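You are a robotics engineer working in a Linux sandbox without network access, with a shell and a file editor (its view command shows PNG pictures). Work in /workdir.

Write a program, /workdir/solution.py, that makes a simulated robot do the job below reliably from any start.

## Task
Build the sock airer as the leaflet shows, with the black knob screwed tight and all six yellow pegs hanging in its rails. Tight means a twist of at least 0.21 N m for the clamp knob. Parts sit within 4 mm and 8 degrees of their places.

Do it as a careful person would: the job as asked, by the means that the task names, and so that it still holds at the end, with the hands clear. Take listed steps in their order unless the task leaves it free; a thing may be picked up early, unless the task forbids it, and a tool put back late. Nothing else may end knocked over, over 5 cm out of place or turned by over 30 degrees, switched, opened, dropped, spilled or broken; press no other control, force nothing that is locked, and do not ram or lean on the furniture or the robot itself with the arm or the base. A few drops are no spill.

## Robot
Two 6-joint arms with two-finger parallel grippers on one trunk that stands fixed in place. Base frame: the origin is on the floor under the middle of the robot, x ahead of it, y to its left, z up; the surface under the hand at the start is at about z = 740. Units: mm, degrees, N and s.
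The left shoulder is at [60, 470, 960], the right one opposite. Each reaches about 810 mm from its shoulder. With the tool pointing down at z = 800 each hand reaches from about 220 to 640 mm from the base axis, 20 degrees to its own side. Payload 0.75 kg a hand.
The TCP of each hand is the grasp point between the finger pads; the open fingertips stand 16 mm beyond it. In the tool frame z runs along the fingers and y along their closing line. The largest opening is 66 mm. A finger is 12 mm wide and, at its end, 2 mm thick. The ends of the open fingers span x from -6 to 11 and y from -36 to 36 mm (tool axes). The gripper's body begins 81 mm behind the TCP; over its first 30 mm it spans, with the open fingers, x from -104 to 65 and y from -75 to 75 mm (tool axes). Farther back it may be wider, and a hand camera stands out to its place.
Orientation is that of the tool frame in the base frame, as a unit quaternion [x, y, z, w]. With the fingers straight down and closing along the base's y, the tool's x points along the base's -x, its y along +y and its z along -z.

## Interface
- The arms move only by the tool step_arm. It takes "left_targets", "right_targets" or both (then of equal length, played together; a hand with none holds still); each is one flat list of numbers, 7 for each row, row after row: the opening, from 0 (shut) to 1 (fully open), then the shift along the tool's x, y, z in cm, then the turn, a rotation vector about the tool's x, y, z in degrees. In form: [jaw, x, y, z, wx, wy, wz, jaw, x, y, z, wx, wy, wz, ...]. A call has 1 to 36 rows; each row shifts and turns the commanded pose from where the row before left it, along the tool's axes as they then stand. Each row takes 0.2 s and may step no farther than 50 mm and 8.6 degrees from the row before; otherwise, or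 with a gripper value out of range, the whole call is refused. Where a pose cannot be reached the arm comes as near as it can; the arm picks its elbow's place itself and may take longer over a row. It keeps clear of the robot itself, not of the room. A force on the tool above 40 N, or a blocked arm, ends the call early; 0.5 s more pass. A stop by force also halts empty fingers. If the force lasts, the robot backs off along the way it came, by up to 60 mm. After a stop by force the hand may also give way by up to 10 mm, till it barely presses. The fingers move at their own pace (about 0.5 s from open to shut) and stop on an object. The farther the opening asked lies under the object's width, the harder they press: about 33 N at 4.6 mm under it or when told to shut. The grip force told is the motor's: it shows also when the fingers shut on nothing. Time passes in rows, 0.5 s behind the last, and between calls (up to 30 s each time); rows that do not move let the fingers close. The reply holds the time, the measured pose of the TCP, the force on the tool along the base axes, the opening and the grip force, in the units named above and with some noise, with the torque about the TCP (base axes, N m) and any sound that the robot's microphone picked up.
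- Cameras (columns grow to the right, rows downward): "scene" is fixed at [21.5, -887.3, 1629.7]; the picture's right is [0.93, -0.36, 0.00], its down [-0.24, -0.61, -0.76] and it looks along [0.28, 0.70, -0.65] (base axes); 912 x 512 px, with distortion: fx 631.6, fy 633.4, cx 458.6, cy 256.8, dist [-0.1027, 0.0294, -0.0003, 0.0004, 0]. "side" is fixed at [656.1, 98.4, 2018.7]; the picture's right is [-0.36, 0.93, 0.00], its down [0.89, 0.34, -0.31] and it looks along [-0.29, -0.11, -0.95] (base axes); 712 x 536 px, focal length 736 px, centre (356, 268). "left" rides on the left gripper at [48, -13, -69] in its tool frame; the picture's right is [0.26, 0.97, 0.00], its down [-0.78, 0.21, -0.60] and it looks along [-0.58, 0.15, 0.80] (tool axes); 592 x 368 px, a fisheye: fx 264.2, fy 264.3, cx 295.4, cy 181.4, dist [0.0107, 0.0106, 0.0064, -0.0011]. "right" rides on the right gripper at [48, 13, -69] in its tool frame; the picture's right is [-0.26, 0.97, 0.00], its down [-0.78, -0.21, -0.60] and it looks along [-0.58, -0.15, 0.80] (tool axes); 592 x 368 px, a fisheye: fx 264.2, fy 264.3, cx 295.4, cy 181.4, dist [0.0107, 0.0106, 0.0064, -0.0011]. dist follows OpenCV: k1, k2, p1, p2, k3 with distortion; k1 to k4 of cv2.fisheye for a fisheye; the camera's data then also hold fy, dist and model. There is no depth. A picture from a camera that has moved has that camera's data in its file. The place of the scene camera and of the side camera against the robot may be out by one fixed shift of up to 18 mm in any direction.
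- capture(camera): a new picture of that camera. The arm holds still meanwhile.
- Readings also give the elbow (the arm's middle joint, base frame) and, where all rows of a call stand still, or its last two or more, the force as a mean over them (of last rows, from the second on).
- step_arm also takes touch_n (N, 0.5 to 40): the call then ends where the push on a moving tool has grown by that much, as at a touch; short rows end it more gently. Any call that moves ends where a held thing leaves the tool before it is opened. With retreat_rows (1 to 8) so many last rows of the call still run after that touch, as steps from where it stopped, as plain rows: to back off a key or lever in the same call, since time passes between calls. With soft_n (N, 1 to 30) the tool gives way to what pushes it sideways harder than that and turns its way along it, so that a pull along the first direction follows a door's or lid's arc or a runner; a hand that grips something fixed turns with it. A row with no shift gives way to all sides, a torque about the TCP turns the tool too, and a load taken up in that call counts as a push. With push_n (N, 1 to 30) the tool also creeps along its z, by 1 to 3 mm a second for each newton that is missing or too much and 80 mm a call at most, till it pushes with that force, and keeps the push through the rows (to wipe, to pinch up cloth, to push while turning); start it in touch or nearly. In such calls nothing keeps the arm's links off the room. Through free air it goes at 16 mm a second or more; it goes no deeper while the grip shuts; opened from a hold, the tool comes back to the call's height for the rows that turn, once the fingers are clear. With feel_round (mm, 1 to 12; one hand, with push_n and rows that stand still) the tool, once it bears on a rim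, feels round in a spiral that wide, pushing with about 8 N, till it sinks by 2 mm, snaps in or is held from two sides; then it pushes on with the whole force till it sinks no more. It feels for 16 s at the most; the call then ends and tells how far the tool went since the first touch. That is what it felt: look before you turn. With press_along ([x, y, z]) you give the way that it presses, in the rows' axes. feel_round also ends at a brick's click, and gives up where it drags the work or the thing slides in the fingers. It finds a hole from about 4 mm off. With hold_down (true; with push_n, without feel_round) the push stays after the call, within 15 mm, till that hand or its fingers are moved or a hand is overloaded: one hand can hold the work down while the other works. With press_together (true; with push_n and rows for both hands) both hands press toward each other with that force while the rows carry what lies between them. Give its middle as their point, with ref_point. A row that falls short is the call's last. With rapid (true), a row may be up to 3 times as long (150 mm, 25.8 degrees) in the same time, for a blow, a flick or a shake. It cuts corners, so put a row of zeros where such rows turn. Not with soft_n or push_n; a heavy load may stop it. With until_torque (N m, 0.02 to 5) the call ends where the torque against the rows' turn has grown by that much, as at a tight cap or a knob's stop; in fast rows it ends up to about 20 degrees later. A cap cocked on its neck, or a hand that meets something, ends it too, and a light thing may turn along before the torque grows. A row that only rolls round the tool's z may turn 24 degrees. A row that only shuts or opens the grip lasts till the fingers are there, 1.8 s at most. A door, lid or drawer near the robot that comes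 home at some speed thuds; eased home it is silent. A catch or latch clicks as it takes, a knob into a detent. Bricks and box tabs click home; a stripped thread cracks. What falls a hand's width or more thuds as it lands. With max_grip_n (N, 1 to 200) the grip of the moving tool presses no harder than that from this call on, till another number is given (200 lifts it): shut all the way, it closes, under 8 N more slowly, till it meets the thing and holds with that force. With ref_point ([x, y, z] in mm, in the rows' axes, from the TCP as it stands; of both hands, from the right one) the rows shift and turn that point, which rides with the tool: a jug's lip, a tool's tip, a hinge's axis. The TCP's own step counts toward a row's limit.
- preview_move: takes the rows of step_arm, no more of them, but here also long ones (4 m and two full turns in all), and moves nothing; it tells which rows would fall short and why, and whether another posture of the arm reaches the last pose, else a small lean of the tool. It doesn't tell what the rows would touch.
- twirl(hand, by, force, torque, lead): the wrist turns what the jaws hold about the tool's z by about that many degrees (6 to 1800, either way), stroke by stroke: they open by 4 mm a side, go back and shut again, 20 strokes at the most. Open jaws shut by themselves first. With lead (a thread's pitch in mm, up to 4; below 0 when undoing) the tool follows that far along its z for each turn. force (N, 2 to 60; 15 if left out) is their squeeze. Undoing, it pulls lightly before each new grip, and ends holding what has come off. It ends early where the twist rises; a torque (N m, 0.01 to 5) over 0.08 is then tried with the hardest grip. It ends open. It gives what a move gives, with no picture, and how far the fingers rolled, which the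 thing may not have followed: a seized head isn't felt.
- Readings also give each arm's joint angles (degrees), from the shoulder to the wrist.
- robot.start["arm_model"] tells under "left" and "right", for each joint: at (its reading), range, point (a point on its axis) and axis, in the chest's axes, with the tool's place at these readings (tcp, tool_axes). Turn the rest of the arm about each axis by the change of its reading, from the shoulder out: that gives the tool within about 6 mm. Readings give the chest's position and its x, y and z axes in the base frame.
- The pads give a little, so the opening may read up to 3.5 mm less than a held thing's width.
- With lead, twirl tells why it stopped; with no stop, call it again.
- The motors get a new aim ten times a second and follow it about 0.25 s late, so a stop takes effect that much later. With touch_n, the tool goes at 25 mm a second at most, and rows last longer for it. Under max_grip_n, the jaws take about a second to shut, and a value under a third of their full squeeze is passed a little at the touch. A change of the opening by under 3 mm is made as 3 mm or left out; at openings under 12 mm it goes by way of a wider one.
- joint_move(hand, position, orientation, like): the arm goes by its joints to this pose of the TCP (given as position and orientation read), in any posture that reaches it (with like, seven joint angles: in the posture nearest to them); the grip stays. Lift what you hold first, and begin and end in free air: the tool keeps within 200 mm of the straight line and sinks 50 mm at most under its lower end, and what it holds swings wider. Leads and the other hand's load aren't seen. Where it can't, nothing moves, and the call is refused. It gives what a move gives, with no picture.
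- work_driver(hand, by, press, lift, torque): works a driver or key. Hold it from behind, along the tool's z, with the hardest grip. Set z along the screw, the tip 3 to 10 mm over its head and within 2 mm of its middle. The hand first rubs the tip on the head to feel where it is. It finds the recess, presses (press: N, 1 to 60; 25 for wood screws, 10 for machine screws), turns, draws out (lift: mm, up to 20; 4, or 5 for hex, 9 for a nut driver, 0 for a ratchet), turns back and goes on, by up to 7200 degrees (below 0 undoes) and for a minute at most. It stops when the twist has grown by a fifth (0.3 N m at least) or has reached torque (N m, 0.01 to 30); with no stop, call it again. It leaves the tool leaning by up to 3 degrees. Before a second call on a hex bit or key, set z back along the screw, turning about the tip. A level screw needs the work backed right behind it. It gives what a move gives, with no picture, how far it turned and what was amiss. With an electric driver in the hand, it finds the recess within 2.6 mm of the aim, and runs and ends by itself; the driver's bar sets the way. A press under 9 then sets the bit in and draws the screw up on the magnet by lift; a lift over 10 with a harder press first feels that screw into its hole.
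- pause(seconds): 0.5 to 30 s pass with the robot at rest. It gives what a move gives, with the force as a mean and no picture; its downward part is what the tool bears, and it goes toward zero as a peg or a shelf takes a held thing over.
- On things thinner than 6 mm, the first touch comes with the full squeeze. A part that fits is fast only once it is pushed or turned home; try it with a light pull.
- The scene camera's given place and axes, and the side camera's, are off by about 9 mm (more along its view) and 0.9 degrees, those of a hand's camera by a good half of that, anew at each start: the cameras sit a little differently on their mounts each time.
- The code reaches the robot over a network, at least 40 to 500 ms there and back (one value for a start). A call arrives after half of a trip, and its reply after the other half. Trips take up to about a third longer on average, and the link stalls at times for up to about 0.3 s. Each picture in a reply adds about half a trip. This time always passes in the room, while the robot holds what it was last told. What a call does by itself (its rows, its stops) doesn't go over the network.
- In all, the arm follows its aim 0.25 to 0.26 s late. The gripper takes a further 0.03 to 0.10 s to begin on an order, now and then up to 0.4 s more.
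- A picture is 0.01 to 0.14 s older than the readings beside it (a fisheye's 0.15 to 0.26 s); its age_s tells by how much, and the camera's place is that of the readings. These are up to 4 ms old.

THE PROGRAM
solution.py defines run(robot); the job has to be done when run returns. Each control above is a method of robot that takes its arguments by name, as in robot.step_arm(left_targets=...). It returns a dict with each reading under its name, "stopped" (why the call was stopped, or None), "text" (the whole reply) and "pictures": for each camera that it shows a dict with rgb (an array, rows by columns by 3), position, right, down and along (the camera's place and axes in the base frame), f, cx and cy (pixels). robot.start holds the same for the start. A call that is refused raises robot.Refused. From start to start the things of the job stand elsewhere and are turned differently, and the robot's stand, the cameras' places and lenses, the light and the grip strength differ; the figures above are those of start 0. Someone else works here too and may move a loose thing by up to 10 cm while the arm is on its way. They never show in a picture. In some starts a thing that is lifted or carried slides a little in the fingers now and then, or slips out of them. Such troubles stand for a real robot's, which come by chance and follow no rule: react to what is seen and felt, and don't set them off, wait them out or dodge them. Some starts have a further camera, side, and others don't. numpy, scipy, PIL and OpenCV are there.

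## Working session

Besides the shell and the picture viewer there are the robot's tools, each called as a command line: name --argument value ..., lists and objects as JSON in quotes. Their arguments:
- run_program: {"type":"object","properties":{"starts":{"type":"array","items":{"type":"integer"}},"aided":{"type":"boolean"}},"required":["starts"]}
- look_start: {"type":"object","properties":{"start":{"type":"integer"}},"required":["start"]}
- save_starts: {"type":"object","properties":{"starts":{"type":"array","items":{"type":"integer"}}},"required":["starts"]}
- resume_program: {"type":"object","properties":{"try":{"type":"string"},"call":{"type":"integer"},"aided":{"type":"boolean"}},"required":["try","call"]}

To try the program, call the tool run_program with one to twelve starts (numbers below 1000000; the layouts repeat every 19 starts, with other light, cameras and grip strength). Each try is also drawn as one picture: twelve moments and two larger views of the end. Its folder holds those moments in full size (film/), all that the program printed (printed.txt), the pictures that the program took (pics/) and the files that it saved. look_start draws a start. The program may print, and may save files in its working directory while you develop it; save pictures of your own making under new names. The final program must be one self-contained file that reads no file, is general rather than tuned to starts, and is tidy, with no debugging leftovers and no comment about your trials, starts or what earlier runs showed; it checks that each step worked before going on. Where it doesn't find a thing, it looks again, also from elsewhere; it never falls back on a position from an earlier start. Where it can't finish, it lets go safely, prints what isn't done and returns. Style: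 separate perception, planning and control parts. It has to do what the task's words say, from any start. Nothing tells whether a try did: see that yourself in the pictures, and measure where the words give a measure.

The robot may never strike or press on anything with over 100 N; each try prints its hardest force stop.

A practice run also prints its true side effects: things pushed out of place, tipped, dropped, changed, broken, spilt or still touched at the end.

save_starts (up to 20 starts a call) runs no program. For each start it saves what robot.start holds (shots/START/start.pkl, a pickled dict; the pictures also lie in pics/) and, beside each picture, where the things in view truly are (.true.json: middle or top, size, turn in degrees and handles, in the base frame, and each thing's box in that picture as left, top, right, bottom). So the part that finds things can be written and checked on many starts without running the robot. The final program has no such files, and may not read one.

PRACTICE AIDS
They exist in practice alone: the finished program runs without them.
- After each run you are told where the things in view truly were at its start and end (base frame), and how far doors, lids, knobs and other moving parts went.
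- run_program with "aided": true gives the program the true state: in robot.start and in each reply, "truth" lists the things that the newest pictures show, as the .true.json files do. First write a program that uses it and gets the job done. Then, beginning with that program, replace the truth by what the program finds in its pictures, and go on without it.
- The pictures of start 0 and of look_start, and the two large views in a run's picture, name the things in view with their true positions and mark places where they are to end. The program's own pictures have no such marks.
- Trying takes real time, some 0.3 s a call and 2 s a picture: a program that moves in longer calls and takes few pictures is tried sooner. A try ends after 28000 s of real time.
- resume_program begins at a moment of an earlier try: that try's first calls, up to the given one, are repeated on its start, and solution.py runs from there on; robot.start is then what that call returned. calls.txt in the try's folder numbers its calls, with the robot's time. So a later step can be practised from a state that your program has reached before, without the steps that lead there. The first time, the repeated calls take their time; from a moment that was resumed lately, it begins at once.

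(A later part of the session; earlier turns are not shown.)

```bash
cd /workdir; cat src/i_seating.py
```

```text
# ======================================================================================
# Control: seating the parts and screwing the knob tight
# ======================================================================================

# How much a part leans while it finds its hole, and how far inside the hole its lowest corner is aimed.
LEAN, INSET = {"post": 4.5, "peg": 7.0}, {"post": 3.0, "peg": 2.0}
# The steps of edging it on: how far past the hole's corner it is aimed, and how much it is twisted.
EDGING = {"post": [(-1.7, 0), (-0.4, 0), (0.9, 0), (2.2, 0), (3.4, 0), (4, 1.5), (4.5, -1.5), (5, 3), (5.5, -3), (6, 0)],
          "peg": [(1.25 * k - 0.75, 0) for k in range(8)]}
TIGHT, FIRM = 0.25, 0.32


def watch_load(arm, view):
    if arm.load and see_held(view, arm.load) < DOUBTFUL - 0.1:
        TRACE("lost", view=view, things=[Thing(arm.load.kind, view.tool @ arm.load.pose)])
        raise Trouble(f"the {arm.load.kind} is not to be seen in the fingers")


def glance(arm, world, schedule):
    """Takes a picture, and corrects by it the held part, the tower, and where the hand is.

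    Returns the view, how much of the tower should be in sight, and whether it was found.
    """
    view = arm.look()
    watch_load(arm, view)
    in_sight = tower_in_sight([view], world.tower, world.things).sum()
    support = see_tower([view], world.tower, world.things, schedule) if in_sight > 15 else 0.0
    if support > DOUBTFUL:
        arm.drift = view.tool @ inverse(arm.model.tool(view.joints))
    TRACE("watch", in_sight, support, to_twist(inverse(arm.model.tool(view.joints)) @ view.tool)[:3], np.array([heading(t.pose[:3, 0]) for t in stack_of(world.tower)][:5]), view=view, things=list(world.tower.values()) + ([Thing(arm.load.kind, view.tool @ arm.load.pose)] if arm.load else []))
    return view, in_sight, support > DOUBTFUL


def watch_tower(arm, world, schedule=NARROW):
    """A glance at the tower, which may tell nothing if the fingers and their load hide most of it."""
    view, in_sight, is_found = glance(arm, world, schedule)
    if in_sight > 120 and not is_found:
        raise Trouble("the airer is not where it was")
    return view


def watch_hole(arm, world, seat):
    """Corrects where the hand is by the edges round a hole alone."""
    view, mouth = arm.look(), seat.pose(ENTRY[seat.kind])[:3, 3]
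    view.camera, view.tool = arm.drift @ view.camera, arm.drift @ view.tool
    height = carry(view.tool, arm.load.pose[None, :3, 3])[0, 2]
    watch_load(arm, view)
    holder, support = see_detail(view, seat.anchor, mouth, 34, world.things)
    if support > DOUBTFUL:
        sight = (view.camera[:3, 3] - mouth) / (view.camera[2, 3] - mouth[2])
        arm.drift = seat.anchor.pose @ inverse(holder) @ arm.drift
        arm.drift = shift(*sight * (height - (arm.tool() @ arm.load.pose)[2, 3])) @ arm.drift
    TRACE("hole", support, miss(arm, seat.pose(ENTRY[seat.kind])), view=view, things=[Thing(seat.anchor.kind, holder), Thing(arm.load.kind, view.tool @ arm.load.pose)])


def look_past_load(arm, world, seat):
    """Brings the held part near its seat, where it hides little of the tower, and looks; if need be from elsewhere too."""
    offsets = np.array(list(itertools.product((0, 22, -22, 45, -45), (0, 22, -22, 45, -45), (0, 20))))
    joints = arm.model.joints(shift(*offsets.T) @ hold_at(arm, seat.pose(ENTRY[seat.kind] + 18)))
    room = Body(arm.model, arm.opening, arm.load).clearance(world.obstacles(), np.nan_to_num(joints))
    merits = np.full(len(joints), -np.inf)
    for k in np.nonzero((joint_margin(joints) > 1) & (room > 3))[0]:
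        in_sight = tower_in_sight([arm.imagine(joints[k])], world.tower, world.things)
        merits[k] = np.log(np.sqrt(np.minimum(in_sight, 100)).sum() + 1) - length(offsets[k]) / 110
    for _ in range(3):
        k = merits.argmax()
        travel_to(arm, world, joints[k])
        TRACE("look past", offsets[k], merits[k])
        if glance(arm, world, WIDE)[2]:
            return
        merits[length(offsets - offsets[k]) < 35] -= 1
    raise Trouble("the airer is not where it was")


def hover(arm, place, tolerance, look):
    """Brings the held part to `place(6)`, just over the point of first touch, and checks that by looks."""
    for is_looking in (True, True, False, False):
        unhindered(arm.approach(hold_at(arm, place(18)), hold_at(arm, place(6))))
        if is_looking:
            look()
        TRACE("hover", miss(arm, place(6)))
        if length(miss(arm, place(6))[:2]) < tolerance:
            break


def start_on_stud(arm, world, seat, attempt):
    """Lowers the part straight over the post's tip, and tells whether it went on. Later attempts aim a little to one side."""
    entry = ENTRY[seat.kind]
    aside = shift(*turn("z", 137 * attempt)[:3, 0] * 1.2 * (attempt > 1))
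    hover(arm, lambda height: seat.pose(entry + height) @ aside, 0.9, lambda: watch_tower(arm, world))
    for depth, least in ((7, 2), (13, 8))[:1 if seat.kind == "knob" else 2]:
        arm.glide(shift(z=-miss(arm, seat.pose(entry - depth))[2]) @ arm.tool(), pace=4, learn=False)
        watch_tower(arm, world, WIDE)
        TRACE("sunk", miss(arm, seat.pose(entry)), arm.force)
        if miss(arm, seat.pose(entry))[2] > -least:
            return False
    return True


def leaning(kind, corner):
    """The turn that makes one corner of an upright part's foot its lowest."""
    return from_twist(np.array([0, 0, 0, -corner[1], corner[0], 0]) * LEAN[kind])


def ranked_corners(arm, world, mouth):
    """The corners of a hole, the best first to edge a part toward.

    The wrist should not swing the part downward, and the airer has least play outward and clockwise.
    """
    outward = unit((mouth[:3, 3] - SHOULDERS[arm.side]) * [1, 1, 0])
    spoke = (mouth[:3, 3] - world.tower[0].pose[:3, 3]) * [1, 1, 0]

    def cost(corner):
        tool, way = hold_at(arm, mouth @ leaning(arm.load.kind, corner)), mouth[:3, :3] @ corner
        rise = way @ outward * (tool[:3, 2] @ outward)
        return min(strain(arm.model, tool, 20), 30) + 6 * max(-rise, 0) + 3 * (way @ spoke < -20) + 3 * (np.cross(spoke, way)[2] > 20)

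    return sorted((X + Y, X - Y, Y - X, -X - Y), key=cost)


def start_in_hole(arm, world, seat, attempt):
    """Dips the leaning part's lowest corner into the hole, and edges it to the hole's corner. Tells whether it sank in."""
    kind = seat.kind
    corner, inset = ranked_corners(arm, world, seat.pose(ENTRY[kind]))[attempt // 2 % 3], INSET[kind] + attempt % 2
    hover(arm, lambda height: seat.pose(ENTRY[kind] + height + 1) @ shift(*-inset * corner) @ leaning(kind, corner), 1.3,
          lambda: watch_hole(arm, world, seat) if kind == "peg" else watch_tower(arm, world))
    mouth, aim = seat.pose(ENTRY[kind]), arm.joints
    swings, spin = arm.swings(arm.load.pose[:3, 3])
    first, steps, is_blocked = miss(arm, mouth)[2], [(-inset, 0), *EDGING[kind]], False
    for _ in range(20):
        offset, steps = miss(arm, mouth)[:3], steps[is_blocked:]
        if offset[2] < -4.2 or offset @ corner > 10 or not steps:
            break
        way = mouth[:3, :3] @ ((inset + steps[0][0]) * corner + (offset[2] - first - 2) * Z)
        is_blocked = not arm.tap(aim + way @ swings + steps[0][1] * spin, is_blocked)
        TRACE("tap", steps[0], miss(arm, mouth)[:3] * (corner + Z), miss(arm, mouth)[5], shoulder_torque(arm), arm.joints - aim)
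    if miss(arm, mouth)[2] > -3.6:
        return False
    arm.drift = mouth @ from_twist(miss(arm, mouth) * [-0.5, -0.5, 0, 0, 0, -1]) @ inverse(mouth) @ arm.drift
    for depth in (10, 16):
        arm.glide(hold_at(arm, mouth @ shift(z=-depth)), pace=4, learn=False)
        TRACE("upright", miss(arm, mouth), shoulder_torque(arm))
        if miss(arm, mouth)[2] > 4.5 - depth:
            return False
    return True


def insert(arm, world, seat):
    """Seats the held part, lets go of it, and makes sure that it is home."""
    entry = ENTRY[seat.kind]
    look_past_load(arm, world, seat)
    for attempt in range(4 if seat.kind == "post" else 7):
        entered = (start_in_hole if seat.kind in INSERTED else start_on_stud)(arm, world, seat, attempt)
        TRACE("RESULT", seat.kind, seat.index, attempt, entered, arm.side, arm.joints.round())
        if entered:
            break
        arm.glide(shift(z=12 - miss(arm, seat.pose(entry))[2]) @ arm.tool(), learn=False)
        watch_tower(arm, world, WIDE)
    else:
        if seat.kind == "knob":  # Its two ends look alike, so it may be upside down.
            arm.load.pose = arm.load.turned_over()
        raise Trouble(f"the {seat.kind} does not go in")
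    if seat.kind != "knob":
        arm.glide(hold_at(arm, seat.pose(1 if seat.kind == "peg" else -2)), pace=4, learn=False)
        TRACE("lowered", miss(arm, seat.pose()), arm.force)
        arm.relax()
    part = let_go(arm, world)
    part.pose = seat.pose(6 * (seat.kind == "knob"))
    view = watch_tower(arm, world, WIDE)
    lift, support = see_lift([view], part, seat.pose(), entry, world.things)
    TRACE("SEATED", seat.kind, lift, support, view=view, things=[part])
    if support < DOUBTFUL:
        raise Trouble(f"the {seat.kind} is not in its seat")
    if not is_home(seat.kind, lift):
        raise Trouble(f"the {seat.kind} is stuck above its seat")
    world.add(part, seat)


def over_knob(arm, world, height):
    """The upright pose of the tool that has the pads at a height over the disc, with the hand turned far back."""
    centre = carry(world.tower[POST].pose @ within_holder(KNOB), Z[None] * (height + PAD[2]))[0]
    tool = shift(*centre) @ POINTING_DOWN
    return tool @ turn("z", -140 - arm.model.joints(tool)[5])


def fresh_grip(arm, angle):
    arm.set_opening(44)
    arm.roll(angle, 23)
    arm.set_opening(0)
    if abs(arm.opening - GRIPS["knob"][2]) > 3.6:
        raise Trouble("the fingers missed the knob")


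def tighten(arm, idle):
    """Turns the knob on slowly, with new grips in case one slips, and returns the greatest twist beyond that of a free turn."""
    twist = 0.0
    for angle in (-60, -38, -16):
        fresh_grip(arm, angle)
        for _ in range(4):
            arm.roll(arm.command[5] + 3, 1)
            twist = max(twist, abs(arm.torque[2]) - idle)
            TRACE("tighten", arm.joints[5], arm.torque[2], idle, arm.opening)
            if twist > FIRM:
                return twist
    return twist


def screw_knob(arm, world):
    """Runs the knob down its thread stroke by stroke, tightens it, and makes sure that it lies on the disc."""
    arm.jaw = 44 / 66
    travel_to(arm, world, arm.model.joints(over_knob(arm, world, 42)))
    for _ in range(2):
        watch_tower(arm, world, WIDE)
        unhindered(arm.approach(over_knob(arm, world, 34), over_knob(arm, world, 15)))
    TRACE("over knob", to_twist(inverse(over_knob(arm, world, 15)) @ arm.tool()))
    arm.relax()
    idle, twist = [], 0.0
    for _ in range(14):
        fresh_grip(arm, -150)
        stopped = arm.roll(150, 12, until_torque=0.15)
        TRACE("stroke", stopped, arm.opening, arm.joints[5], arm.torque, to_twist(inverse(over_knob(arm, world, 15)) @ arm.tool())[:3])
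        if stopped:
            twist = tighten(arm, np.median(idle or [0.05]))
        else:
            idle.append(abs(arm.torque[2]))
        if twist > TIGHT:
            break
    withdraw(arm, 44)
    knob, seat = world.tower[KNOB], world.seats(KNOB)[0]
    view = watch_tower(arm, world, WIDE)
    lift, support = see_lift([view], Thing("knob", knob.pose), seat.pose(), ENTRY["knob"], world.obstacles().without(knob).things)
    TRACE("KNOB", twist, lift, support)
    if twist <= TIGHT or lift > KNOB_HOME:
        raise Trouble("the knob is not screwed home")
```

```bash
cd /workdir; cat src/j_job.py
```

```text
# ======================================================================================
# The job
# ======================================================================================

# Joint angles of the left arm and openings with which its camera sees the whole table; the right arm mirrors them.
SURVEY = [([-60, 0, 100, 5, 76, -53], 33), ([-56, 28, 62, 20, 75, -100], 66), ([-37, 41, 39, -14, 86, -135], 66),
          ([-29, 36, 45, 0, 86, -2], 12), ([-32, 35, 48, 11, 86, 134], 33), ([-11, 35, 46, 2, 99, 67], 66),
          ([15, 7, 90, -13, 90, 116], 50), ([-20, -21, 122, 11, 88, 51], 66)]
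MOST_TROUBLES, MOST_REPEATS, MOST_STEPS = 14, 5, 160


class Job:
    """Decides what to do next from what is known, and does it."""

    def __init__(self, robot):
        self.arms = {side: Arm(robot, side) for side in SIDES}
        self.models = {side: arm.model for side, arm in self.arms.items()}
        self.world, self.refusal = None, robot.Refused
        self.seatings, self.relays = {}, collections.Counter()
        self.is_known = False

    def go(self, arm, joints):
        """Moves an empty hand; before anything is known of the table, it stays high over it."""
        if self.world:
            travel_to(arm, self.world, joints)
        else:
            unhindered(arm.follow([joints], learn=False))

    def sweep(self):
        """Pictures of the whole table from both hands."""
        views = []
        self.go(self.arms["right"], mirrored(PARKED, "right"))
        for side, arm in self.arms.items():
            for joints, opening in SURVEY[::1 if side == "left" else -1]:
                joints = mirrored(joints, side)
                if not self.world or Body(arm.model, opening).clearance(self.world.obstacles(), joints) > 12:
                    arm.jaw = opening / 66
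                    self.go(arm, joints)
                    views.append(arm.look())
            self.go(arm, mirrored(PARKED, side))
        return views

    def close_ups(self, points):
        """Pictures of places on the table from several sides."""
        views = []
        for point in points:
            for side, joints in places_to_look_from(self.models, point, self.world.obstacles()):
                arm = self.arm_for(side)
                arm.jaw = 1.0
                travel_to(arm, self.world, joints)
                views.append(arm.look())
        return views

    def take_stock(self):
        """Finds out where everything is. What is not found is looked for again from close by."""
        views = self.sweep()
        if self.world is None:
            calibrate(views)
            self.world = World([], None)
        world = self.world
        survey(views, world)
        if world.missing(KIT):
            points = sorted(world.ground.strangers(), key=lambda point: abs(point[1]))[:len(world.missing(KIT)) + 1]
            survey(views + self.close_ups(points + [part.middle() for part in stack_of(world.tower)[-1:]]), world)
        self.seatings.clear()

    def arm_for(self, side):
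        """One arm, once the other is out of the way."""
        for other, arm in self.arms.items():
            if other != side:
                park(arm, self.world)
        return self.arms[side]

    def relay(self, move):
        arm = self.arm_for(move.side)
        pick(arm, self.world, move.thing, move.grasp)
        put_down(arm, self.world, move.goal)

    def slide(self, move):
        slide_base(self.arm_for(move.side), self.world, move.thing, move.grasp, move.goal)

    def seat(self, move):
        arm = self.arm_for(move.side)
        pick(arm, self.world, move.thing, move.grasp)
        insert(arm, self.world, move.goal)

    def seating(self, index):
        """The cost of seating a part once its turn has come, for each arm and grasp."""
        if index not in self.seatings:
            self.seatings[index] = seating_costs(self.models, self.world.seats(index), self.world.foreseen(index)).min(0)
        return self.seatings[index]

    def relay_for(self, thing, index):
        """The best move of a loose part to a place where it hinders nothing and is handy when its turn comes."""
        world = self.world
        way = [] if world.tower else way_of_base(world.loose("base")[0].pose, world.site)[::2]
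        later = world.overhead(index).plus(*world.loose(), *[Thing("base", pose) for pose in way])
        move = best_relay(self.models, thing, self.seating(index), world.obstacles(), later)
        TRACE("relay for", thing.kind, index, thing.middle()[:2], move.cost, move.side, move.goal[:2, 3] if move.side else None)
        return move

    def pairs(self, kind):
        """For the loose parts of a kind: the cost of seating each without a relay, the part, and its number."""
        world, indices = self.world, self.world.open_places(kind)
        pairs = pair_up(self.models, world.loose(kind), [self.seating(index) for index in indices], world.overhead(indices[0]))
        return [(cost, thing, indices[k]) for cost, thing, k in pairs]

    def set_aside(self, thing, depth=0):
        move = self.relay_for(thing, next(index for _, other, index in self.pairs(thing.kind) if other is thing))
        if np.isfinite(move.cost):
            self.relay(move)
        else:
            self.free(thing, lambda obstacles: taking_costs(self.models, thing, obstacles).min(), depth)

    def free(self, thing, cost_among, depth=0):
        """Moves away the loose part that most hinders the handling of a thing, or else plans a skewed grip."""
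        obstacles = self.world.obstacles()
        near = sorted((other for other in self.world.loose() if other is not thing and other.kind != "base"),
                      key=lambda other: other.distance(thing.middle()[None])[0])[:4]
        costs = [cost_among(obstacles.without(other)) for other in near]
        TRACE("free", thing.kind, [t.kind for t in near], np.array(costs))
        if np.isinf(cost_among(obstacles.without(*near))):
            for thing.skew in (15, -15, 25, -25, 0):
                if thing.skew and np.isfinite(cost_among(obstacles.without(*near))):
                    return
            near = []
        if depth > 2 or not near:
            if self.world.daring < 9:
                self.world.daring += 3
                raise Rethink("there is little room")
            raise Trouble(f"no way to take the {thing.kind}")
        self.set_aside(near[int(np.argmin(costs))], depth + 1)

    def choose_site(self):
        world, base = self.world, self.world.loose("base")[0]
        loose = [thing for thing in world.loose() if thing is not base]
        fixed = world.obstacles().without(*world.loose())
        for site in rank_sites(self.models, base, loose, fixed)[:60:3]:
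            if np.isfinite(best_slide(self.models, base, site, fixed).cost):
                return site
        raise Trouble("no room to build")

    def place_base(self):
        """One step toward having the base where both arms can work on it."""
        world, base = self.world, self.world.loose("base")[0]
        if world.site is None:
            world.site = self.choose_site()
            TRACE("site", base.pose[:2, 3], world.site[:2, 3], heading(world.site[:3, 0]))
        ways = base.pose @ symmetries("base")
        distances, angles = gap(world.site, ways)
        if distances[0] < 12 and angles.min() < 12:
            base.pose = ways[angles.argmin()]
            world.tower[0] = base
            self.seatings.clear()
            return
        way = way_of_base(base.pose, world.site)[:, :2, 3]
        blockers = [thing for thing in world.loose() if thing is not base and lies_in_way(thing, way)]
        if blockers:
            return self.set_aside(min(blockers, key=lambda thing: taking_costs(self.models, thing, world.obstacles()).min()))
        move = best_slide(self.models, base, world.site, world.obstacles())
        TRACE("slide", move.cost, move.side)
        if np.isfinite(move.cost):
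            self.slide(move)
        else:
            self.free(base, lambda obstacles: best_slide(self.models, base, world.site, obstacles).cost)

    def lay_out(self):
        """Moves a small part that would be hard to get at, or to hand over, once the rails are up."""
        pairs = [pair for kind in ("peg", "knob", "disc") if self.world.loose(kind) for pair in self.pairs(kind)]
        for cost, thing, index in sorted(pairs, key=lambda pair: -pair[0]):
            if cost > self.seating(index).min() + 3 * RELAY_COST and self.relays[index] < (3 if cost < DEAD_END else 6):
                move = self.relay_for(thing, index)
                if move.cost < min(cost, DEAD_END):
                    self.relays[index] += 1
                    self.relay(move)
                    return True
        return False

    def add_part(self, kind):
        """One step toward having the next part of a kind in its seat."""
        world, models = self.world, self.models
        if KIT.index(kind) <= KIT.index("red rail") and self.lay_out():
            return
        obstacles, moves = world.obstacles(), []
        for _, thing, index in self.pairs(kind):
            seats = world.seats(index)
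            costs = seating_costs(models, seats, obstacles.without(thing)) + taking_costs(models, thing, obstacles)
            moves.append((cheapest(costs, thing, seats), index))
        move, index = min(moves, key=lambda entry: entry[0].cost)
        TRACE("direct", kind, index, move.thing.middle()[:2], move.cost, move.side)
        if move.cost > self.seating(index).min() + 2 * RELAY_COST:
            relays = [(self.relay_for(other.thing, k), k) for other, k in moves if other is move or np.isinf(move.cost)]
            relay, k = min(relays, key=lambda entry: entry[0].cost)
            if relay.cost + 2 * self.relays[k] < move.cost and self.relays[k] < 8:
                self.relays[k] += 1
                return self.relay(relay)
        if np.isfinite(move.cost):
            self.seat(move)
        else:
            self.free(move.thing, lambda others: taking_costs(models, move.thing, others).min())

    def screw(self):
        costs = {side: strain(arm.model, over_knob(arm, self.world, 15), 30) for side, arm in self.arms.items()}
        screw_knob(self.arm_for(min(costs, key=costs.get)), self.world)
        self.world.is_tight = True

    def undone(self):
        """The steps of the leaflet that are still to do."""
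        world = self.world or World([], None)
        steps = [KIT[index] for index in world.open_places()]
        if not world.is_tight:
            steps.insert(len([step for step in steps if step != "peg"]), "tightening")
        return steps

    def step(self):
        step = self.undone()[0]
        if step == "tightening":
            self.screw()
        elif not self.world.loose(step):
            raise Trouble(f"the {step} is not to be seen")
        elif step == "base":
            self.place_base()
        else:
            self.add_part(step)

    def clear_hands(self):
        for arm in self.arms.values() if self.world else ():
            empty_hand(arm, self.world)
            park(arm, self.world)

    def leave(self):
        """Gets both hands clear; a hand that cannot put its load down properly just opens."""
        for arm in self.arms.values() if self.world else ():
            for action in (empty_hand, drop_load, park):
                try:
                    action(arm, self.world)
                except (Trouble, self.refusal) as trouble:
                    print("Trouble:", trouble)

    def advance(self):
        """Does the next step, planning it anew as often as a close look shows things to be other than thought."""
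        for _ in range(MOST_REPEATS):
            try:
                return self.step()
            except Rethink as news:
                TRACE("RETHINK", str(news))
                reason = str(news)
        raise Trouble(reason)

    def build(self):
        """Does step after step. After any trouble, and at the end, it frees the hands and looks over the table again."""
        troubles = []
        for _ in range(MOST_STEPS):
            CHECK(self)
            try:
                if not self.is_known:
                    self.clear_hands()
                    self.take_stock()
                    self.is_known = True
                elif self.undone():
                    self.advance()
                    self.is_known = bool(self.undone())
                else:
                    break
            except (Trouble, self.refusal) as trouble:
                print("Trouble:", trouble)
                TRACE("TROUBLE", str(trouble), [f.name for f in _tb.extract_tb(trouble.__traceback__)][2:])
                troubles.append((str(trouble), self.undone()))
                self.is_known = False
                if len(troubles) > MOST_TROUBLES or troubles.count(troubles[-1]) > MOST_REPEATS:
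                    break


def run(robot):
    job = Job(robot)
    job.build()
    job.leave()
    print("Not done: " + ", ".join(job.undone()) if job.undone() else "The airer is built.")
```

```bash
cd /workdir; cat src/f_grasps.py
```

```text
# ======================================================================================
# Planning: grasps, moves, and the site to build on
# ======================================================================================

Grasp = collections.namedtuple("Grasp", "pose width opening")
Move = collections.namedtuple("Move", "cost side thing grasp goal")

BACK_OFF, TABLE_RISE = 45.0, 30.0
TABLE_WEIGHT, SEAT_WEIGHT, RELAY_COST, DEAD_END = 0.5, 1.5, 3.0, 60.0

# For each kind: the points where the pads may go, the turns that bring y onto a closing direction, and the widths there.
RAIL_GRIPS = ([(x, 0, 9) for x in (28, -28, 40, -40)], [*turn("z", [0, 180]), *ON_SIDE @ turn("z", [0, 180])], (25, 25, 18, 18))
GRIPS = {
    "base": ([(0, 0, 36)], SQUARE, 32),
    "post": ([(0, 0, 135), (0, 0, 100), (0, 0, 65)], SQUARE, 18),
    "hub": ([(0, 0, 8)], SQUARE, 54),
    "white rail": RAIL_GRIPS,
    "red rail": RAIL_GRIPS,
    "disc": ([(0, 0, 7.5)], ROUND, 49.5),
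    "knob": ([(0, 0, 13)], ROUND, 31),
    "peg": ([(0, 0, 58)], SQUARE, (18, 20)),
}
# How far above its seat a part is brought.
RISE = {"base": 0, "post": 48, "hub": 64, "white rail": 52, "red rail": 52, "disc": 34, "knob": 22, "peg": 62}
# The tilts of the tool for seating a part; the camera has to see the foot of one that goes into a hole.
SEATING_TILTS = {"post": (-15, 0), "peg": (-30, 7.5)}


@functools.cache
def grasps_of(kind):
    """Tool poses in the thing's frame, their tilts, how much each is disliked, and the widths."""
    points, closings, widths = GRIPS[kind]
    ways, grasps = zip(closings, np.resize(widths, len(closings))), []
    for (rank, point), (closing, width), tilt in itertools.product(enumerate(points), ways, np.arange(-180, 180, 7.5)):
        pose = shift(*point) @ closing @ POINTING_DOWN @ turn("y", tilt) @ shift(*-PAD)
        pose = pose @ shift(z=-2.0 * (kind in INSERTED and abs(tilt) > 30))
        lowest = carry(pose, np.array(finger_section(16, 0, 0, 0)))[:, 2].min()
        dislike = 0.4 * (rank // 2 if "rail" in kind else rank)
        grasps.append((shift(z=max(0, 2.5 - lowest)) @ pose, tilt, dislike, width))
    return [np.array(column) for column in zip(*grasps)]


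def make_grasp(kind, index):
    poses, _, _, widths = grasps_of(kind)
    return Grasp(poses[index], widths[index], min(widths.max() + 13, 66))


def rise_of(thing):
    """How far a thing has to be lifted to come free."""
    return TABLE_RISE if thing.lowest() < TABLE_Z + 3 else RISE[thing.kind]


def strain(model, tools, rise):
    """How awkward it is for an arm to work at tool poses and above them; inf where it cannot."""
    joints = model.joints(np.array([tools, shift(z=rise) @ tools, tools @ shift(z=-BACK_OFF)]))
    margin = joint_margin(joints).min(0)
    excess = [(75 - joints[..., 2].min(0)) / 14, (joints[0, ..., 2] - 115) / 14, (np.abs(joints[0, ..., 3]) - 25) / 25,
              angle_between(tools[..., :3, 2], -Z) / 25]
    camera_on_top = tools[..., 2, 0] > 0.05
    cost = (np.maximum(excess, 0) ** 2).sum(0) + 8 / (np.abs(margin) + 3) + 0.6 * camera_on_top
    return np.where((margin > 1) & (np.abs(joints - joints[0]).max((0, -1)) < 40), cost, np.inf)


def handling_costs(model, thing, obstacles, rise, allowed=True):
    """For each grasp, the cost of taking or leaving the thing where it is; inf where impossible."""
    tools = thing.pose_in_grip() @ grasps_of(thing.kind)[0]
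    costs = np.where(allowed, strain(model, tools, rise), np.inf)
    able = np.isfinite(costs)
    if able.any():
        tools = tools[able]
        stations = [shift(z=rise * k) @ tools for k in (0, 0.3, 0.6, 1)] + [tools @ shift(z=-BACK_OFF * k) for k in (0.4, 1)]
        body = Body(model, make_grasp(thing.kind, 0).opening)
        room = body.clearance(obstacles.plus(thing), np.nan_to_num(model.joints(np.array(stations))))
        lowest = room.min(0)
        costs[able] += np.where(lowest > 0, 10 / (np.abs(lowest) + 2) + 8 / (np.abs(room[[3, 5]].min(0)) + 2), np.inf)
    return costs


def taking_costs(models, thing, obstacles):
    """The cost of taking the thing, for each arm and grasp."""
    others, dislike = obstacles.without(thing), grasps_of(thing.kind)[2]
    return np.array([TABLE_WEIGHT * handling_costs(models[side], thing, others, rise_of(thing)) + dislike for side in SIDES])


def fit_for_seating(kind):
    """Which grasps of a part will do for seating it."""
    low, high = SEATING_TILTS.get(kind, (-60, 60))
    poses, tilts, _, _ = grasps_of(kind)
    return (low <= tilts) & (tilts <= high) & (np.abs(poses[:, 2, 1]) < 0.1)


def seating_costs(models, seats, obstacles):
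    """The cost of seating a part, for each seat, arm and grasp."""
    kind = seats[0].kind
    return SEAT_WEIGHT * np.array([[handling_costs(models[side], Thing(kind, seat.pose()), obstacles, RISE[kind], fit_for_seating(kind))
                                    for side in SIDES] for seat in seats])


def cheapest(costs, thing, goals):
    """The move that belongs to the least of costs given for each goal, arm and grasp."""
    goal, side, grasp = np.unravel_index(costs.argmin(), costs.shape)
    return Move(costs.min(), SIDES[side], thing, make_grasp(thing.kind, grasp), goals[goal])


def free_places(thing, obstacles, rests, count):
    """Up to `count` poses of the thing on free parts of the table, and how crowded or unsteady each is."""
    room, rng, draws = FloorRoom(obstacles), np.random.default_rng(0), 25000
    spots = rng.choice(np.append(room.places(20, 1), [room.origin], 0), draws)
    poses = shift(*spots.T) @ turn("z", rng.uniform(0, 360, draws)) @ rng.choice(rests, draws)
    gaps = room.at(carry(poses, thing.shape.edges[::len(thing.shape.edges) // 30, 0])).min(1)
    free = np.nonzero(gaps > 10)[0][:count]
    is_tall = np.ptp(carry(poses[free], thing.shape.corners)[..., 2], axis=1) > 100
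    is_tipped = (poses[free, 2, 2] < 0.9) & (thing.kind != "post")
    return poses[free], 40 / np.minimum(gaps[free], 45) + 12 * is_tall + 3 * is_tipped


def rough_costs(model, places, grasps, *surroundings):
    """Costs of handling a thing on the table that mind only the wrist's room, for each set of obstacles, place and grasp."""
    costs = np.full((len(surroundings), len(places), len(grasps)), np.inf, np.float32)
    wrists = carry(places, carry(grasps, Z[None] * -WRIST_TO_TCP)[:, 0]) - SHOULDERS[model.side]
    closing, pointing = (places[:, 2, :3] @ grasps[:, :3, axis].T for axis in (1, 2))
    pairs = np.argwhere((np.abs(closing) < 0.2) & (pointing < -0.35) & (length(wrists) < 610))
    for place, grasp in (chunk.T for chunk in np.array_split(pairs, len(pairs) // 5000 + 1) if len(chunk)):
        tools = places[place] @ grasps[grasp]
        strains = TABLE_WEIGHT * strain(model, tools, TABLE_RISE)
        for row, obstacles in zip(costs, surroundings):
            room = obstacles.clearance(carry(tools, np.outer([-110, -160, -210], Z)), np.full(3, 48.0))
            row[place, grasp] = np.where(room > 0, strains, np.inf)
    return costs


def best_relay(models, thing, seating, now, later):
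    """The best way to put the thing down elsewhere, given the costs of seating it and the obstacles then.

    It may take up to two more such moves before the thing can be seated.
    """
    taking = taking_costs(models, thing, now)
    now, later = now.without(thing), later.without(thing)
    grasps, _, dislike, _ = grasps_of(thing.kind)
    rests = resting_poses(thing.kind)[:3 if thing.kind == "post" or thing.pose[2, 2] < 0.9 else 1]
    if thing.pose[2, 2] < -0.9 and thing.lowest() < TABLE_Z + 3:
        rests.append(shift(*-thing.middle()[:2]) @ thing.pose)
    places, awkwardness = free_places(thing, now.plus(*later.things), rests, 500000 // len(grasps))
    best = Move(np.inf, None, thing, None, None)
    if not len(places) or np.isinf(taking).all():
        return best
    rough = np.stack([rough_costs(models[side], places, grasps, now, later) for side in SIDES], 2)
    onward = seating + dislike
    for _ in range(2):
        from_place = (rough[1] + onward).min((1, 2)) + awkwardness
        onward = np.minimum(seating, (rough[0] + from_place[:, None, None]).min(0) + 2 * RELAY_COST) + dislike
    onward = np.where(taking < 9, seating + dislike, onward)

    def total(putting, retaking):
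        rest = np.minimum((retaking + onward).min((-1, -2)), DEAD_END + np.minimum(putting.min(-1), 9).sum(-1))
        return taking + putting + rest[..., None, None] + RELAY_COST

    outlook = total(*rough).min((1, 2)) + awkwardness
    for tried in range(100):
        if outlook.min() + tried / 8 >= best.cost:
            break
        k = outlook.argmin()
        exact = [[handling_costs(models[side], Thing(thing.kind, places[k]), obstacles, TABLE_RISE, np.isfinite(costs[k, s]))
                  for s, side in enumerate(SIDES)] for obstacles, costs in zip((now, later), rough)]
        move = cheapest(total(*TABLE_WEIGHT * np.array(exact))[None] + awkwardness[k], thing, places[[k]])
        best = move if move.cost < best.cost else best
        outlook += np.exp(-length(places[:, :2, 3] - places[k, :2, 3]) / 15) / 2
        outlook[k] = np.inf
    return best


def place_for_load(model, load, opening, obstacles):
    """A free place where an arm can put down what it holds, however it holds it; None if there is none."""
    places, awkwardness = free_places(load, obstacles, resting_poses(load.kind)[:3], 5000)
    costs = rough_costs(model, places, inverse(load.pose)[None], obstacles)[0, :, 0] + awkwardness
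    for k in np.argsort(costs)[:min(200, np.isfinite(costs).sum())]:
        tool = places[k] @ inverse(load.pose)
        stations = np.array([tool, shift(z=TABLE_RISE) @ tool, tool @ shift(z=-BACK_OFF)])
        if Body(model, opening).clearance(obstacles, model.joints(stations)).min() > 0:
            return places[k]
    return None


def places_to_look_from(models, point, obstacles):
    """Arms and joint angles that show a point closely from up to three sides."""
    rng, chosen = np.random.default_rng(0), []
    turns = turn("z", rng.uniform(0, 360, 400)) @ turn("y", rng.uniform(0, 45, 400)) @ turn("z", rng.uniform(0, 360, 400))
    tools = shift(*point) @ turns @ POINTING_DOWN @ shift(25, 0, -rng.uniform(90, 150, 400))
    for side, model in models.items():
        costs = strain(model, tools, 0)
        able = np.nonzero(costs < 12)[0]
        clear = Body(model, 66).clearance(obstacles, model.joints(tools[able])) > 12 if len(able) else []
        chosen += [(costs[k], side, model.joints(tools[k])) for k in able[clear]]
    looks, sights = [], []
    for _, side, joints in sorted(chosen, key=lambda entry: entry[0]):
        sight = models[side].camera(joints)[:3, 3] - point
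        if len(looks) < 3 and all(angle_between(sight, other) > 30 for other in sights):
            looks.append((side, joints))
            sights.append(sight)
    return looks


def pair_up(models, things, seatings, obstacles):
    """Shares the things among the seats. Gives for each pair the cost of the direct move, the thing and the seat."""
    takings = [taking_costs(models, thing, obstacles) for thing in things]
    costs = np.array([[min((taking + seating).min(), DEAD_END + min(taking.min(), 9)) for seating in seatings] for taking in takings])
    return [(costs[row, column], things[row], column) for row, column in zip(*linear_sum_assignment(costs))]


def way_of_base(start, goal):
    """Poses of the base as it slides straight from one pose to another."""
    steps = np.linspace(0, 1, int(gap(start, goal)[0] / 20) + 2)
    yaw = heading((inverse(start) @ goal)[:3, 0])
    return shift(*np.outer(steps, goal[:3, 3] - start[:3, 3]).T) @ start @ turn("z", steps * yaw)


def best_slide(models, base, site, obstacles):
    """The best arm and grasp to slide the base to the site."""
    goals = np.array([goal for goal in site @ symmetries("base") if gap(base.pose, goal)[1] < 80])
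    others = obstacles.without(base)
    costs = [[np.mean([handling_costs(models[side], Thing("base", pose), others, 0) for pose in way_of_base(base.pose, goal)], 0)
              + gap(base.pose, goal)[1] / 30 for side in SIDES] for goal in goals]
    return cheapest(np.array(costs), base, goals)


def lies_in_way(thing, places):
    """Whether the base would touch the thing, for each way (... x n x 2) that its middle may take."""
    outline = carry(thing.pose, thing.shape.edges[::3, 0])[:, :2]
    return length(places[..., None, :] - outline).min((-1, -2)) < BASE_RADIUS + 8


def rank_sites(models, base, loose, fixed):
    """Poses for the base, the best first: all seats are easy to reach, and little has to be cleared away."""
    room, start = FloorRoom(fixed), base.pose[:2, 3]
    places = room.places(BASE_RADIUS + 4, 2)
    places = np.concatenate([[start], places[length(places - start) < 260]])
    ways = start + (places - start)[:, None] * np.linspace(0, 1, 12)[:, None]
    is_open = room.at(ways).min(1) >= min(BASE_RADIUS + 4, room.at(start) - 2)
    places, ways = places[is_open], ways[is_open]
    costs = length(places - start) / 60 + 6 / (room.at(places) - BASE_RADIUS + 1).clip(2)
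    costs += sum(lies_in_way(thing, ways) * RELAY_COST * (1 + thing.shape.radius / 100) for thing in loose)
    sites = shift(*places.T, TABLE_Z)[:, None] @ turn("z", np.arange(0, 180, 15))
    costs = costs[:, None]
    for part in AIRER[1:]:
        grasps, tilts, dislike, _ = grasps_of(part.kind)
        grasps = grasps[np.isin(tilts, (0,) if part.kind == "knob" else (0, -15, -30, -45)) & (dislike == 0) & fit_for_seating(part.kind)]
        tools = part.pose @ grasps[::1 + 2 * (len(grasps) > 50)]
        middle = np.mean([thing.middle() for thing in loose if thing.kind == part.kind] or [base.middle()], 0)
        handover = RELAY_COST * (6 if part.shape.radius > 60 else 1)
        strains = {side: np.stack([strain(models[side], sites[:, k, None] @ tools, RISE[part.kind]).min(1) for k in range(12)], 1)
                   for side in SIDES}
        costs = costs + np.min([SEAT_WEIGHT * strains[side] + handover * (length((middle - SHOULDERS[side])[:2]) > 640)
                                for side in SIDES], 0).clip(0, DEAD_END)
    return sites.reshape(-1, 4, 4)[np.argsort(costs.ravel())]
```

```bash
cd /workdir; cat src/e_planning.py src/e_world.py
```

```text
# ======================================================================================
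# Planning: room for the arm, and paths
# ======================================================================================

PATH_ROOM = 16.0
TRAVEL_PER_DEGREE = np.array([9, 9, 7, 3.5, 3.5, 2.2])


def box_points(low, high, step):
    """Points on the surface of a box, at most `step` apart."""
    axes = [np.linspace(a, b, int(np.ceil((b - a) / step)) + 1) for a, b in zip(low, high)]
    grid = np.stack(np.meshgrid(*axes), -1).reshape(-1, 3)
    return grid[((grid == low) | (grid == high)).any(1)]


@functools.cache
def gripper_spheres(side, opening):
    """Centres and radii of spheres that cover a gripper, in the tool frame."""
    pieces = []
    for back in (0, 5, 10, 16, 23, 31, 41, 52, 66, 82):
        taper = min(back, 52)
        cut = box_points((-1.5 - 0.352 * taper, opening / 2 + 0.095 * back, 16 - back),
                         (9 + 0.2 * taper, opening / 2 + 2 + 0.67 * taper, 16 - back), 6 + back / 4)
        pieces += [(cut * [1, s, 1], 2 + back / 14) for s in (1, -1)]
    camera_y = -13 if side == "left" else 13
    pieces += [(box_points((-28, -63, -113), (28, 63, -93), 22), 18),
               (box_points((-92, -18, -118), (-45, 18, -93), 22), 18),
               (box_points((42, camera_y - 10, -100), (56, camera_y + 10, -76), 22), 18),
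               (np.outer([-135, -165, -200], Z), 46)]
    return np.concatenate([c for c, _ in pieces]), np.concatenate([np.full(len(c), r) for c, r in pieces])


class Obstacles:
    """Everything that the arm has to keep off. `daring` is taken off the spare room round the gripper's body."""

    def __init__(self, things, ground, daring):
        self.things, self.ground, self.daring = list(things), ground, daring

    def plus(self, *things):
        return Obstacles([*self.things, *things], self.ground, self.daring)

    def without(self, *things):
        return Obstacles([thing for thing in self.things if thing not in things], self.ground, self.daring)

    def clearance(self, centres, radii):
        """For each set of spheres (... x n x 3), the least gap to an obstacle, up to PATH_ROOM."""
        radii = radii - self.daring * (radii > 10)
        points = centres.reshape(-1, 3)
        reach = np.broadcast_to(radii + PATH_ROOM, centres.shape[:-1]).ravel()
        free = np.minimum(self.ground.distance(points), reach)
        x, y, z = points.T.copy()
        for thing in self.things:
            corners = carry(thing.pose, thing.shape.corners)
            middle, half = (corners.max(0) + corners.min(0)) / 2, np.ptp(corners, axis=0) / 2
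            near = np.nonzero(z - reach < middle[2] + half[2])[0]
            near = near[np.abs(y[near] - middle[1]) < half[1] + reach[near]]
            near = near[np.abs(x[near] - middle[0]) < half[0] + reach[near]]
            free[near] = np.minimum(free[near], thing.distance(points[near]))
        return (free.reshape(centres.shape[:-1]) - radii).min(-1)


class FloorRoom:
    """A map of how far each place on the table is from its edges and from what stands on or over it."""

    def __init__(self, obstacles):
        self.step, self.origin = obstacles.ground.step, obstacles.ground.origin
        free = (obstacles.ground.table & ~ndimage.binary_dilation(obstacles.ground.heights, iterations=4)).astype(np.uint8)
        for hull in (hull for thing in obstacles.things for hull in thing.hulls()):
            cells = np.round((hull[:, :2] - self.origin) / self.step).astype(np.int32)
            cv2.fillConvexPoly(free, cv2.convexHull(cells[:, ::-1].copy()), 0)
        self.room = (ndimage.distance_transform_edt(np.pad(free, 1))[1:-1, 1:-1] - 0.5) * self.step

    def at(self, points):
        cells = (points[..., :2] - self.origin) / self.step
        return ndimage.map_coordinates(self.room, cells.reshape(-1, 2).T, order=1).reshape(cells.shape[:-1])

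    def places(self, least, stride):
        """Places with at least that much room, on every `stride`-th cell."""
        return self.origin + np.argwhere(self.room[::stride, ::stride] >= least) * stride * self.step


class Body:
    """Spheres that cover an arm's forearm, its gripper and the thing that it holds."""

    def __init__(self, model, opening, load=None):
        self.model = model
        self.centres, self.radii = gripper_spheres(model.side, round(opening))
        if load is not None:
            points = carry(load.pose, load.shape.edges[::2, 0])
            self.centres = np.concatenate([self.centres, points])
            self.radii = np.append(self.radii, np.full(len(points), 2.0))

    def spheres(self, joints):
        elbow, _, tool = self.model.frames(joints)
        forearm = carry(elbow, np.outer(np.linspace(60, FOREARM, 7), X))
        return np.concatenate([carry(tool, self.centres), forearm], -2), np.append(self.radii, np.full(7, 42.0))

    def clearance(self, obstacles, joints):
        return obstacles.clearance(*self.spheres(joints))


def travel(a, b):
    """Roughly how far the gripper moves between two sets of joint angles."""
    return length((b - a) * TRAVEL_PER_DEGREE)


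def plan_path(body, obstacles, start, goal):
    """Joint angles at the corners of a clear path, or None. Near its ends it may be tighter."""
    ends = np.array([start, goal])
    end_room = body.clearance(obstacles, ends)
    end_spheres = body.spheres(ends)[0][:, :-7:10]

    def are_clear(joints, room):
        centres, radii = body.spheres(joints)
        away = length(centres[:, None, :-7:10] - end_spheres).mean(-1)
        needed = np.minimum((end_room - 1.5 + away * room / 60).min(-1), room - 0.5)
        return obstacles.clearance(centres, radii) >= needed

    @functools.cache
    def is_joined(a, b, room):
        steps = np.linspace(nodes[a], nodes[b], int(travel(nodes[a], nodes[b]) / 9) + 2)
        return are_clear(steps[2::5], room).all() and are_clear(steps, room).all()

    def search(room):
        queue, reached = [(0.0, 0.0, [0])], set()
        for _ in range(1500):
            if not queue:
                break
            _, so_far, route = heapq.heappop(queue)
            node = route[-1]
            if node in reached or (node and not is_joined(route[-2], node, room)):
                continue
            if node == 1:
                return nodes[route]
            reached.add(node)
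            costs = so_far + travel(nodes[node], nodes) + 40
            for other, outlook in enumerate(costs + 1.3 * travel(nodes, goal)):
                if other not in reached:
                    heapq.heappush(queue, (outlook, costs[other], route + [other]))
        return None

    if end_room[1] < end_room[0]:
        path = plan_path(body, obstacles, goal, start)
        return None if path is None else path[::-1]
    rng, tools = np.random.default_rng(0), body.model.tool(ends)
    rises = [body.model.joints(shift(z=[30, 70, 130]) @ tool) for tool in tools]
    folds = [end + np.outer([4, 10, 20], fold) for end in ends for fold in ([0, -1, 0, 0, 0, 0], [0, -1.5, 1.2, 0, 0, 0])]
    nodes, fresh = ends, np.concatenate(rises + folds)
    for room, spread in ((PATH_ROOM, 8), (PATH_ROOM, 16), (PATH_ROOM, 28), (11, 12), (11, 20), (7, 12), (7, 30), (7, 20)):
        fresh = fresh[joint_margin(fresh) > 0]
        nodes = np.concatenate([nodes, fresh[are_clear(fresh, room)]])
        path = search(room)
        if path is not None:
            return path
        along = np.clip(rng.uniform(-0.3, 1.3, (30, 1)), 0, 1)
        between = start + (goal - start) * along + spread * (rng.normal(size=(30, 6)) * [0.6, 0.6, 1, 1, 1, 1.5] - [0, 0.6, 0, 0, 0, 0])
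        beside = [body.model.joints(shift(*(5 * spread * (rng.normal(size=(15, 3)) + 0.7 * Z)).T) @ tool) for tool in tools]
        fresh = np.concatenate([between, *beside])
    return None


def straight_path(model, start, goal, step=10.0):
    """Joint angles along the straight way between two poses of the tool."""
    twist = to_twist(inverse(start) @ goal)
    count = int(max(length(twist[:3]), 4 * length(twist[3:])) / step) + 1
    return model.joints(np.array([start @ from_twist(twist * k / count) for k in range(1, count + 1)]))


class Seat:
    """The place of the airer's part number `index`, fixed to the part that takes it."""

    def __init__(self, index, anchor, relative):
        self.index, self.kind, self.anchor, self.relative = index, KIT[index], anchor, relative

    def pose(self, lift=0.0):
        return self.anchor.pose @ self.relative @ shift(z=lift)


class World:
    """What is known of the table: its ground, the things that are not in a hand, and what is built.

    `tower` maps numbers of the airer's parts to things; `site` is where its base is to stand.
    """

    def __init__(self, things, ground):
        self.things, self.ground = things, ground
        self.tower, self.site, self.is_tight, self.daring = {}, None, False, 0.0

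    def obstacles(self):
        return Obstacles(self.things, self.ground, self.daring)

    def foreseen(self, index):
        """The obstacles, apart from loose parts, when that part's turn has come."""
        return self.obstacles().without(*self.loose()).plus(*[self.planned(k) for k in self.open_places() if k < index])

    def overhead(self, index):
        """The same for fetching that part, with room for the rails to swing as the knob is tightened."""
        yaws = (4, -11) if index > KNOB and not self.is_tight else ()
        return self.foreseen(index).plus(*[Thing(kind, self.planned(KIT.index(kind)).pose @ turn("z", yaw))
                                           for kind in PEG_HOLES for yaw in yaws])

    def loose(self, *kinds):
        return [thing for thing in self.things if thing.kind in (kinds or KIT) and thing not in self.tower.values()]

    def missing(self, kinds):
        return list((collections.Counter(kinds) - collections.Counter(thing.kind for thing in self.things)).elements())

    def open_places(self, *kinds):
        return [index for index, kind in enumerate(KIT) if index not in self.tower and kind in (kinds or KIT)]

    def planned(self, index):
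        """A part of the airer where it is going to be."""
        return Thing(KIT[index], (self.tower[0].pose if self.tower else self.site) @ AIRER[index].pose)

    def seats(self, index):
        """The seats of a part, one for each way round that it can go."""
        holder, ways = HOLDERS[index], symmetries(KIT[index])
        anchor = self.tower.get(holder) or self.planned(holder)
        return [Seat(index, anchor, within_holder(index) @ way) for way in ways[::len(ways) // 8 or 1]]

    def add(self, thing, seat):
        """Counts a thing as built in."""
        thing.pose = seat.anchor.pose @ within_holder(seat.index)
        self.tower[seat.index] = thing


KNOB_HOME = 4.5


def is_home(kind, lift):
    """Whether a part that far above its seat is as deep in as it goes without turning."""
    return lift < {"red rail": 5.5, "knob": 16, "peg": 20}.get(kind, 8)


def find_tower(views, world):
    """Fits the tower anew; if it is not near its old place, its base is looked for everywhere."""
    def fit(reach):
        best = sorted(views, key=lambda view: -tower_in_sight([view], world.tower, []).sum())[:6]
        return see_tower(best, world.tower, world.loose(), WIDE, reach)

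    if fit((12, 24)) < 0.5:
        for base in find_things(views, ["base"], []):
            moved = shift(*(base.pose - world.tower[0].pose)[:2, 3])
            for part in world.tower.values():
                part.pose = moved @ part.pose
            fit((3, 90))
    near = [view for view in views if tower_in_sight([view], world.tower, []).sum() > 100]
    fit_tower(near, stack_of(world.tower), world.loose(), NARROW)


def see_in_seat(views, world, index):
    """The part that the pictures show in or just above a seat, and its lift; (None, inf) if there is none."""
    known = world.tower.get(index)
    seated = known.pose if known else world.seats(index)[0].pose()
    screens, fits = [other for other in world.tower.values() if other is not known], []
    views = best_views(views, Thing(KIT[index], seated), 4, screens)
    for highest, doubt in ((0, 0), (ENTRY[KIT[index]], 0.08)):
        part = Thing(KIT[index], seated)
        lift, support = see_lift(views, part, seated, highest, screens)
        fits.append((support + colour_share(views, part, screens) / 2 - doubt, part, lift))
        TRACE("in seat", index, lift, support, colour_share(views, part, screens))
    merit, part, lift = max(fits, key=lambda fit: fit[0])
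    return (part, lift) if merit > 0.62 else (None, np.inf)


def check_seats(views, world):
    """Counts as built what the pictures show at home in its seat. A part that is stuck above its seat counts as loose."""
    def check(index):
        part, lift = see_in_seat(views, world, index)
        if part and is_home(part.kind, lift):
            world.tower.setdefault(index, Thing(part.kind, part.pose @ shift(z=-lift)))
        else:
            world.tower.pop(index, None)
            loose.extend([part] if part and all(length(part.middle() - other.middle()) > 20 for other in loose) else [])
        if index == KNOB and lift > KNOB_HOME:
            world.is_tight = False
        return index in world.tower

    loose = [thing for thing in world.things if thing not in world.tower.values() and thing.lowest() < TABLE_Z + 60]
    any(check(index) for index in range(min(len(stack_of(world.tower)), KNOB), 0, -1))
    for index in range(KNOB + 1, len(KIT)):
        if HOLDERS[index] in world.tower:
            check(index)
        else:
            world.tower.pop(index, None)
    world.things = [*world.tower.values(), *loose]


def survey(views, world):
    """Brings what is known of the table up to date with pictures of all of it."""
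    label_colours(views)
    if world.tower:
        find_tower(views, world)
        check_seats(views, world)
        for view in views:
            view.place()
    if len(world.tower) == 1:
        world.tower = {}
    tower = list(world.tower.values())
    world.things = tower + still_there(views, [thing for thing in world.things if thing not in tower], tower)
    world.things += find_things(views, world.missing(KIT + FURNISHINGS), world.things, tower[1:])
    world.things += find_things(views, world.missing(KIT), world.things, world.things)
    settle_all(views, [thing for thing in world.things if thing not in tower], tower)
    world.ground = Ground(views, world.things)
    TRACE("stock", sorted(world.tower), world.missing(KIT + FURNISHINGS), [(t.kind, t.middle().round().tolist(), round(heading(t.pose[:3, 0])), round(float(t.pose[2, 2]), 1)) for t in world.loose()])
```

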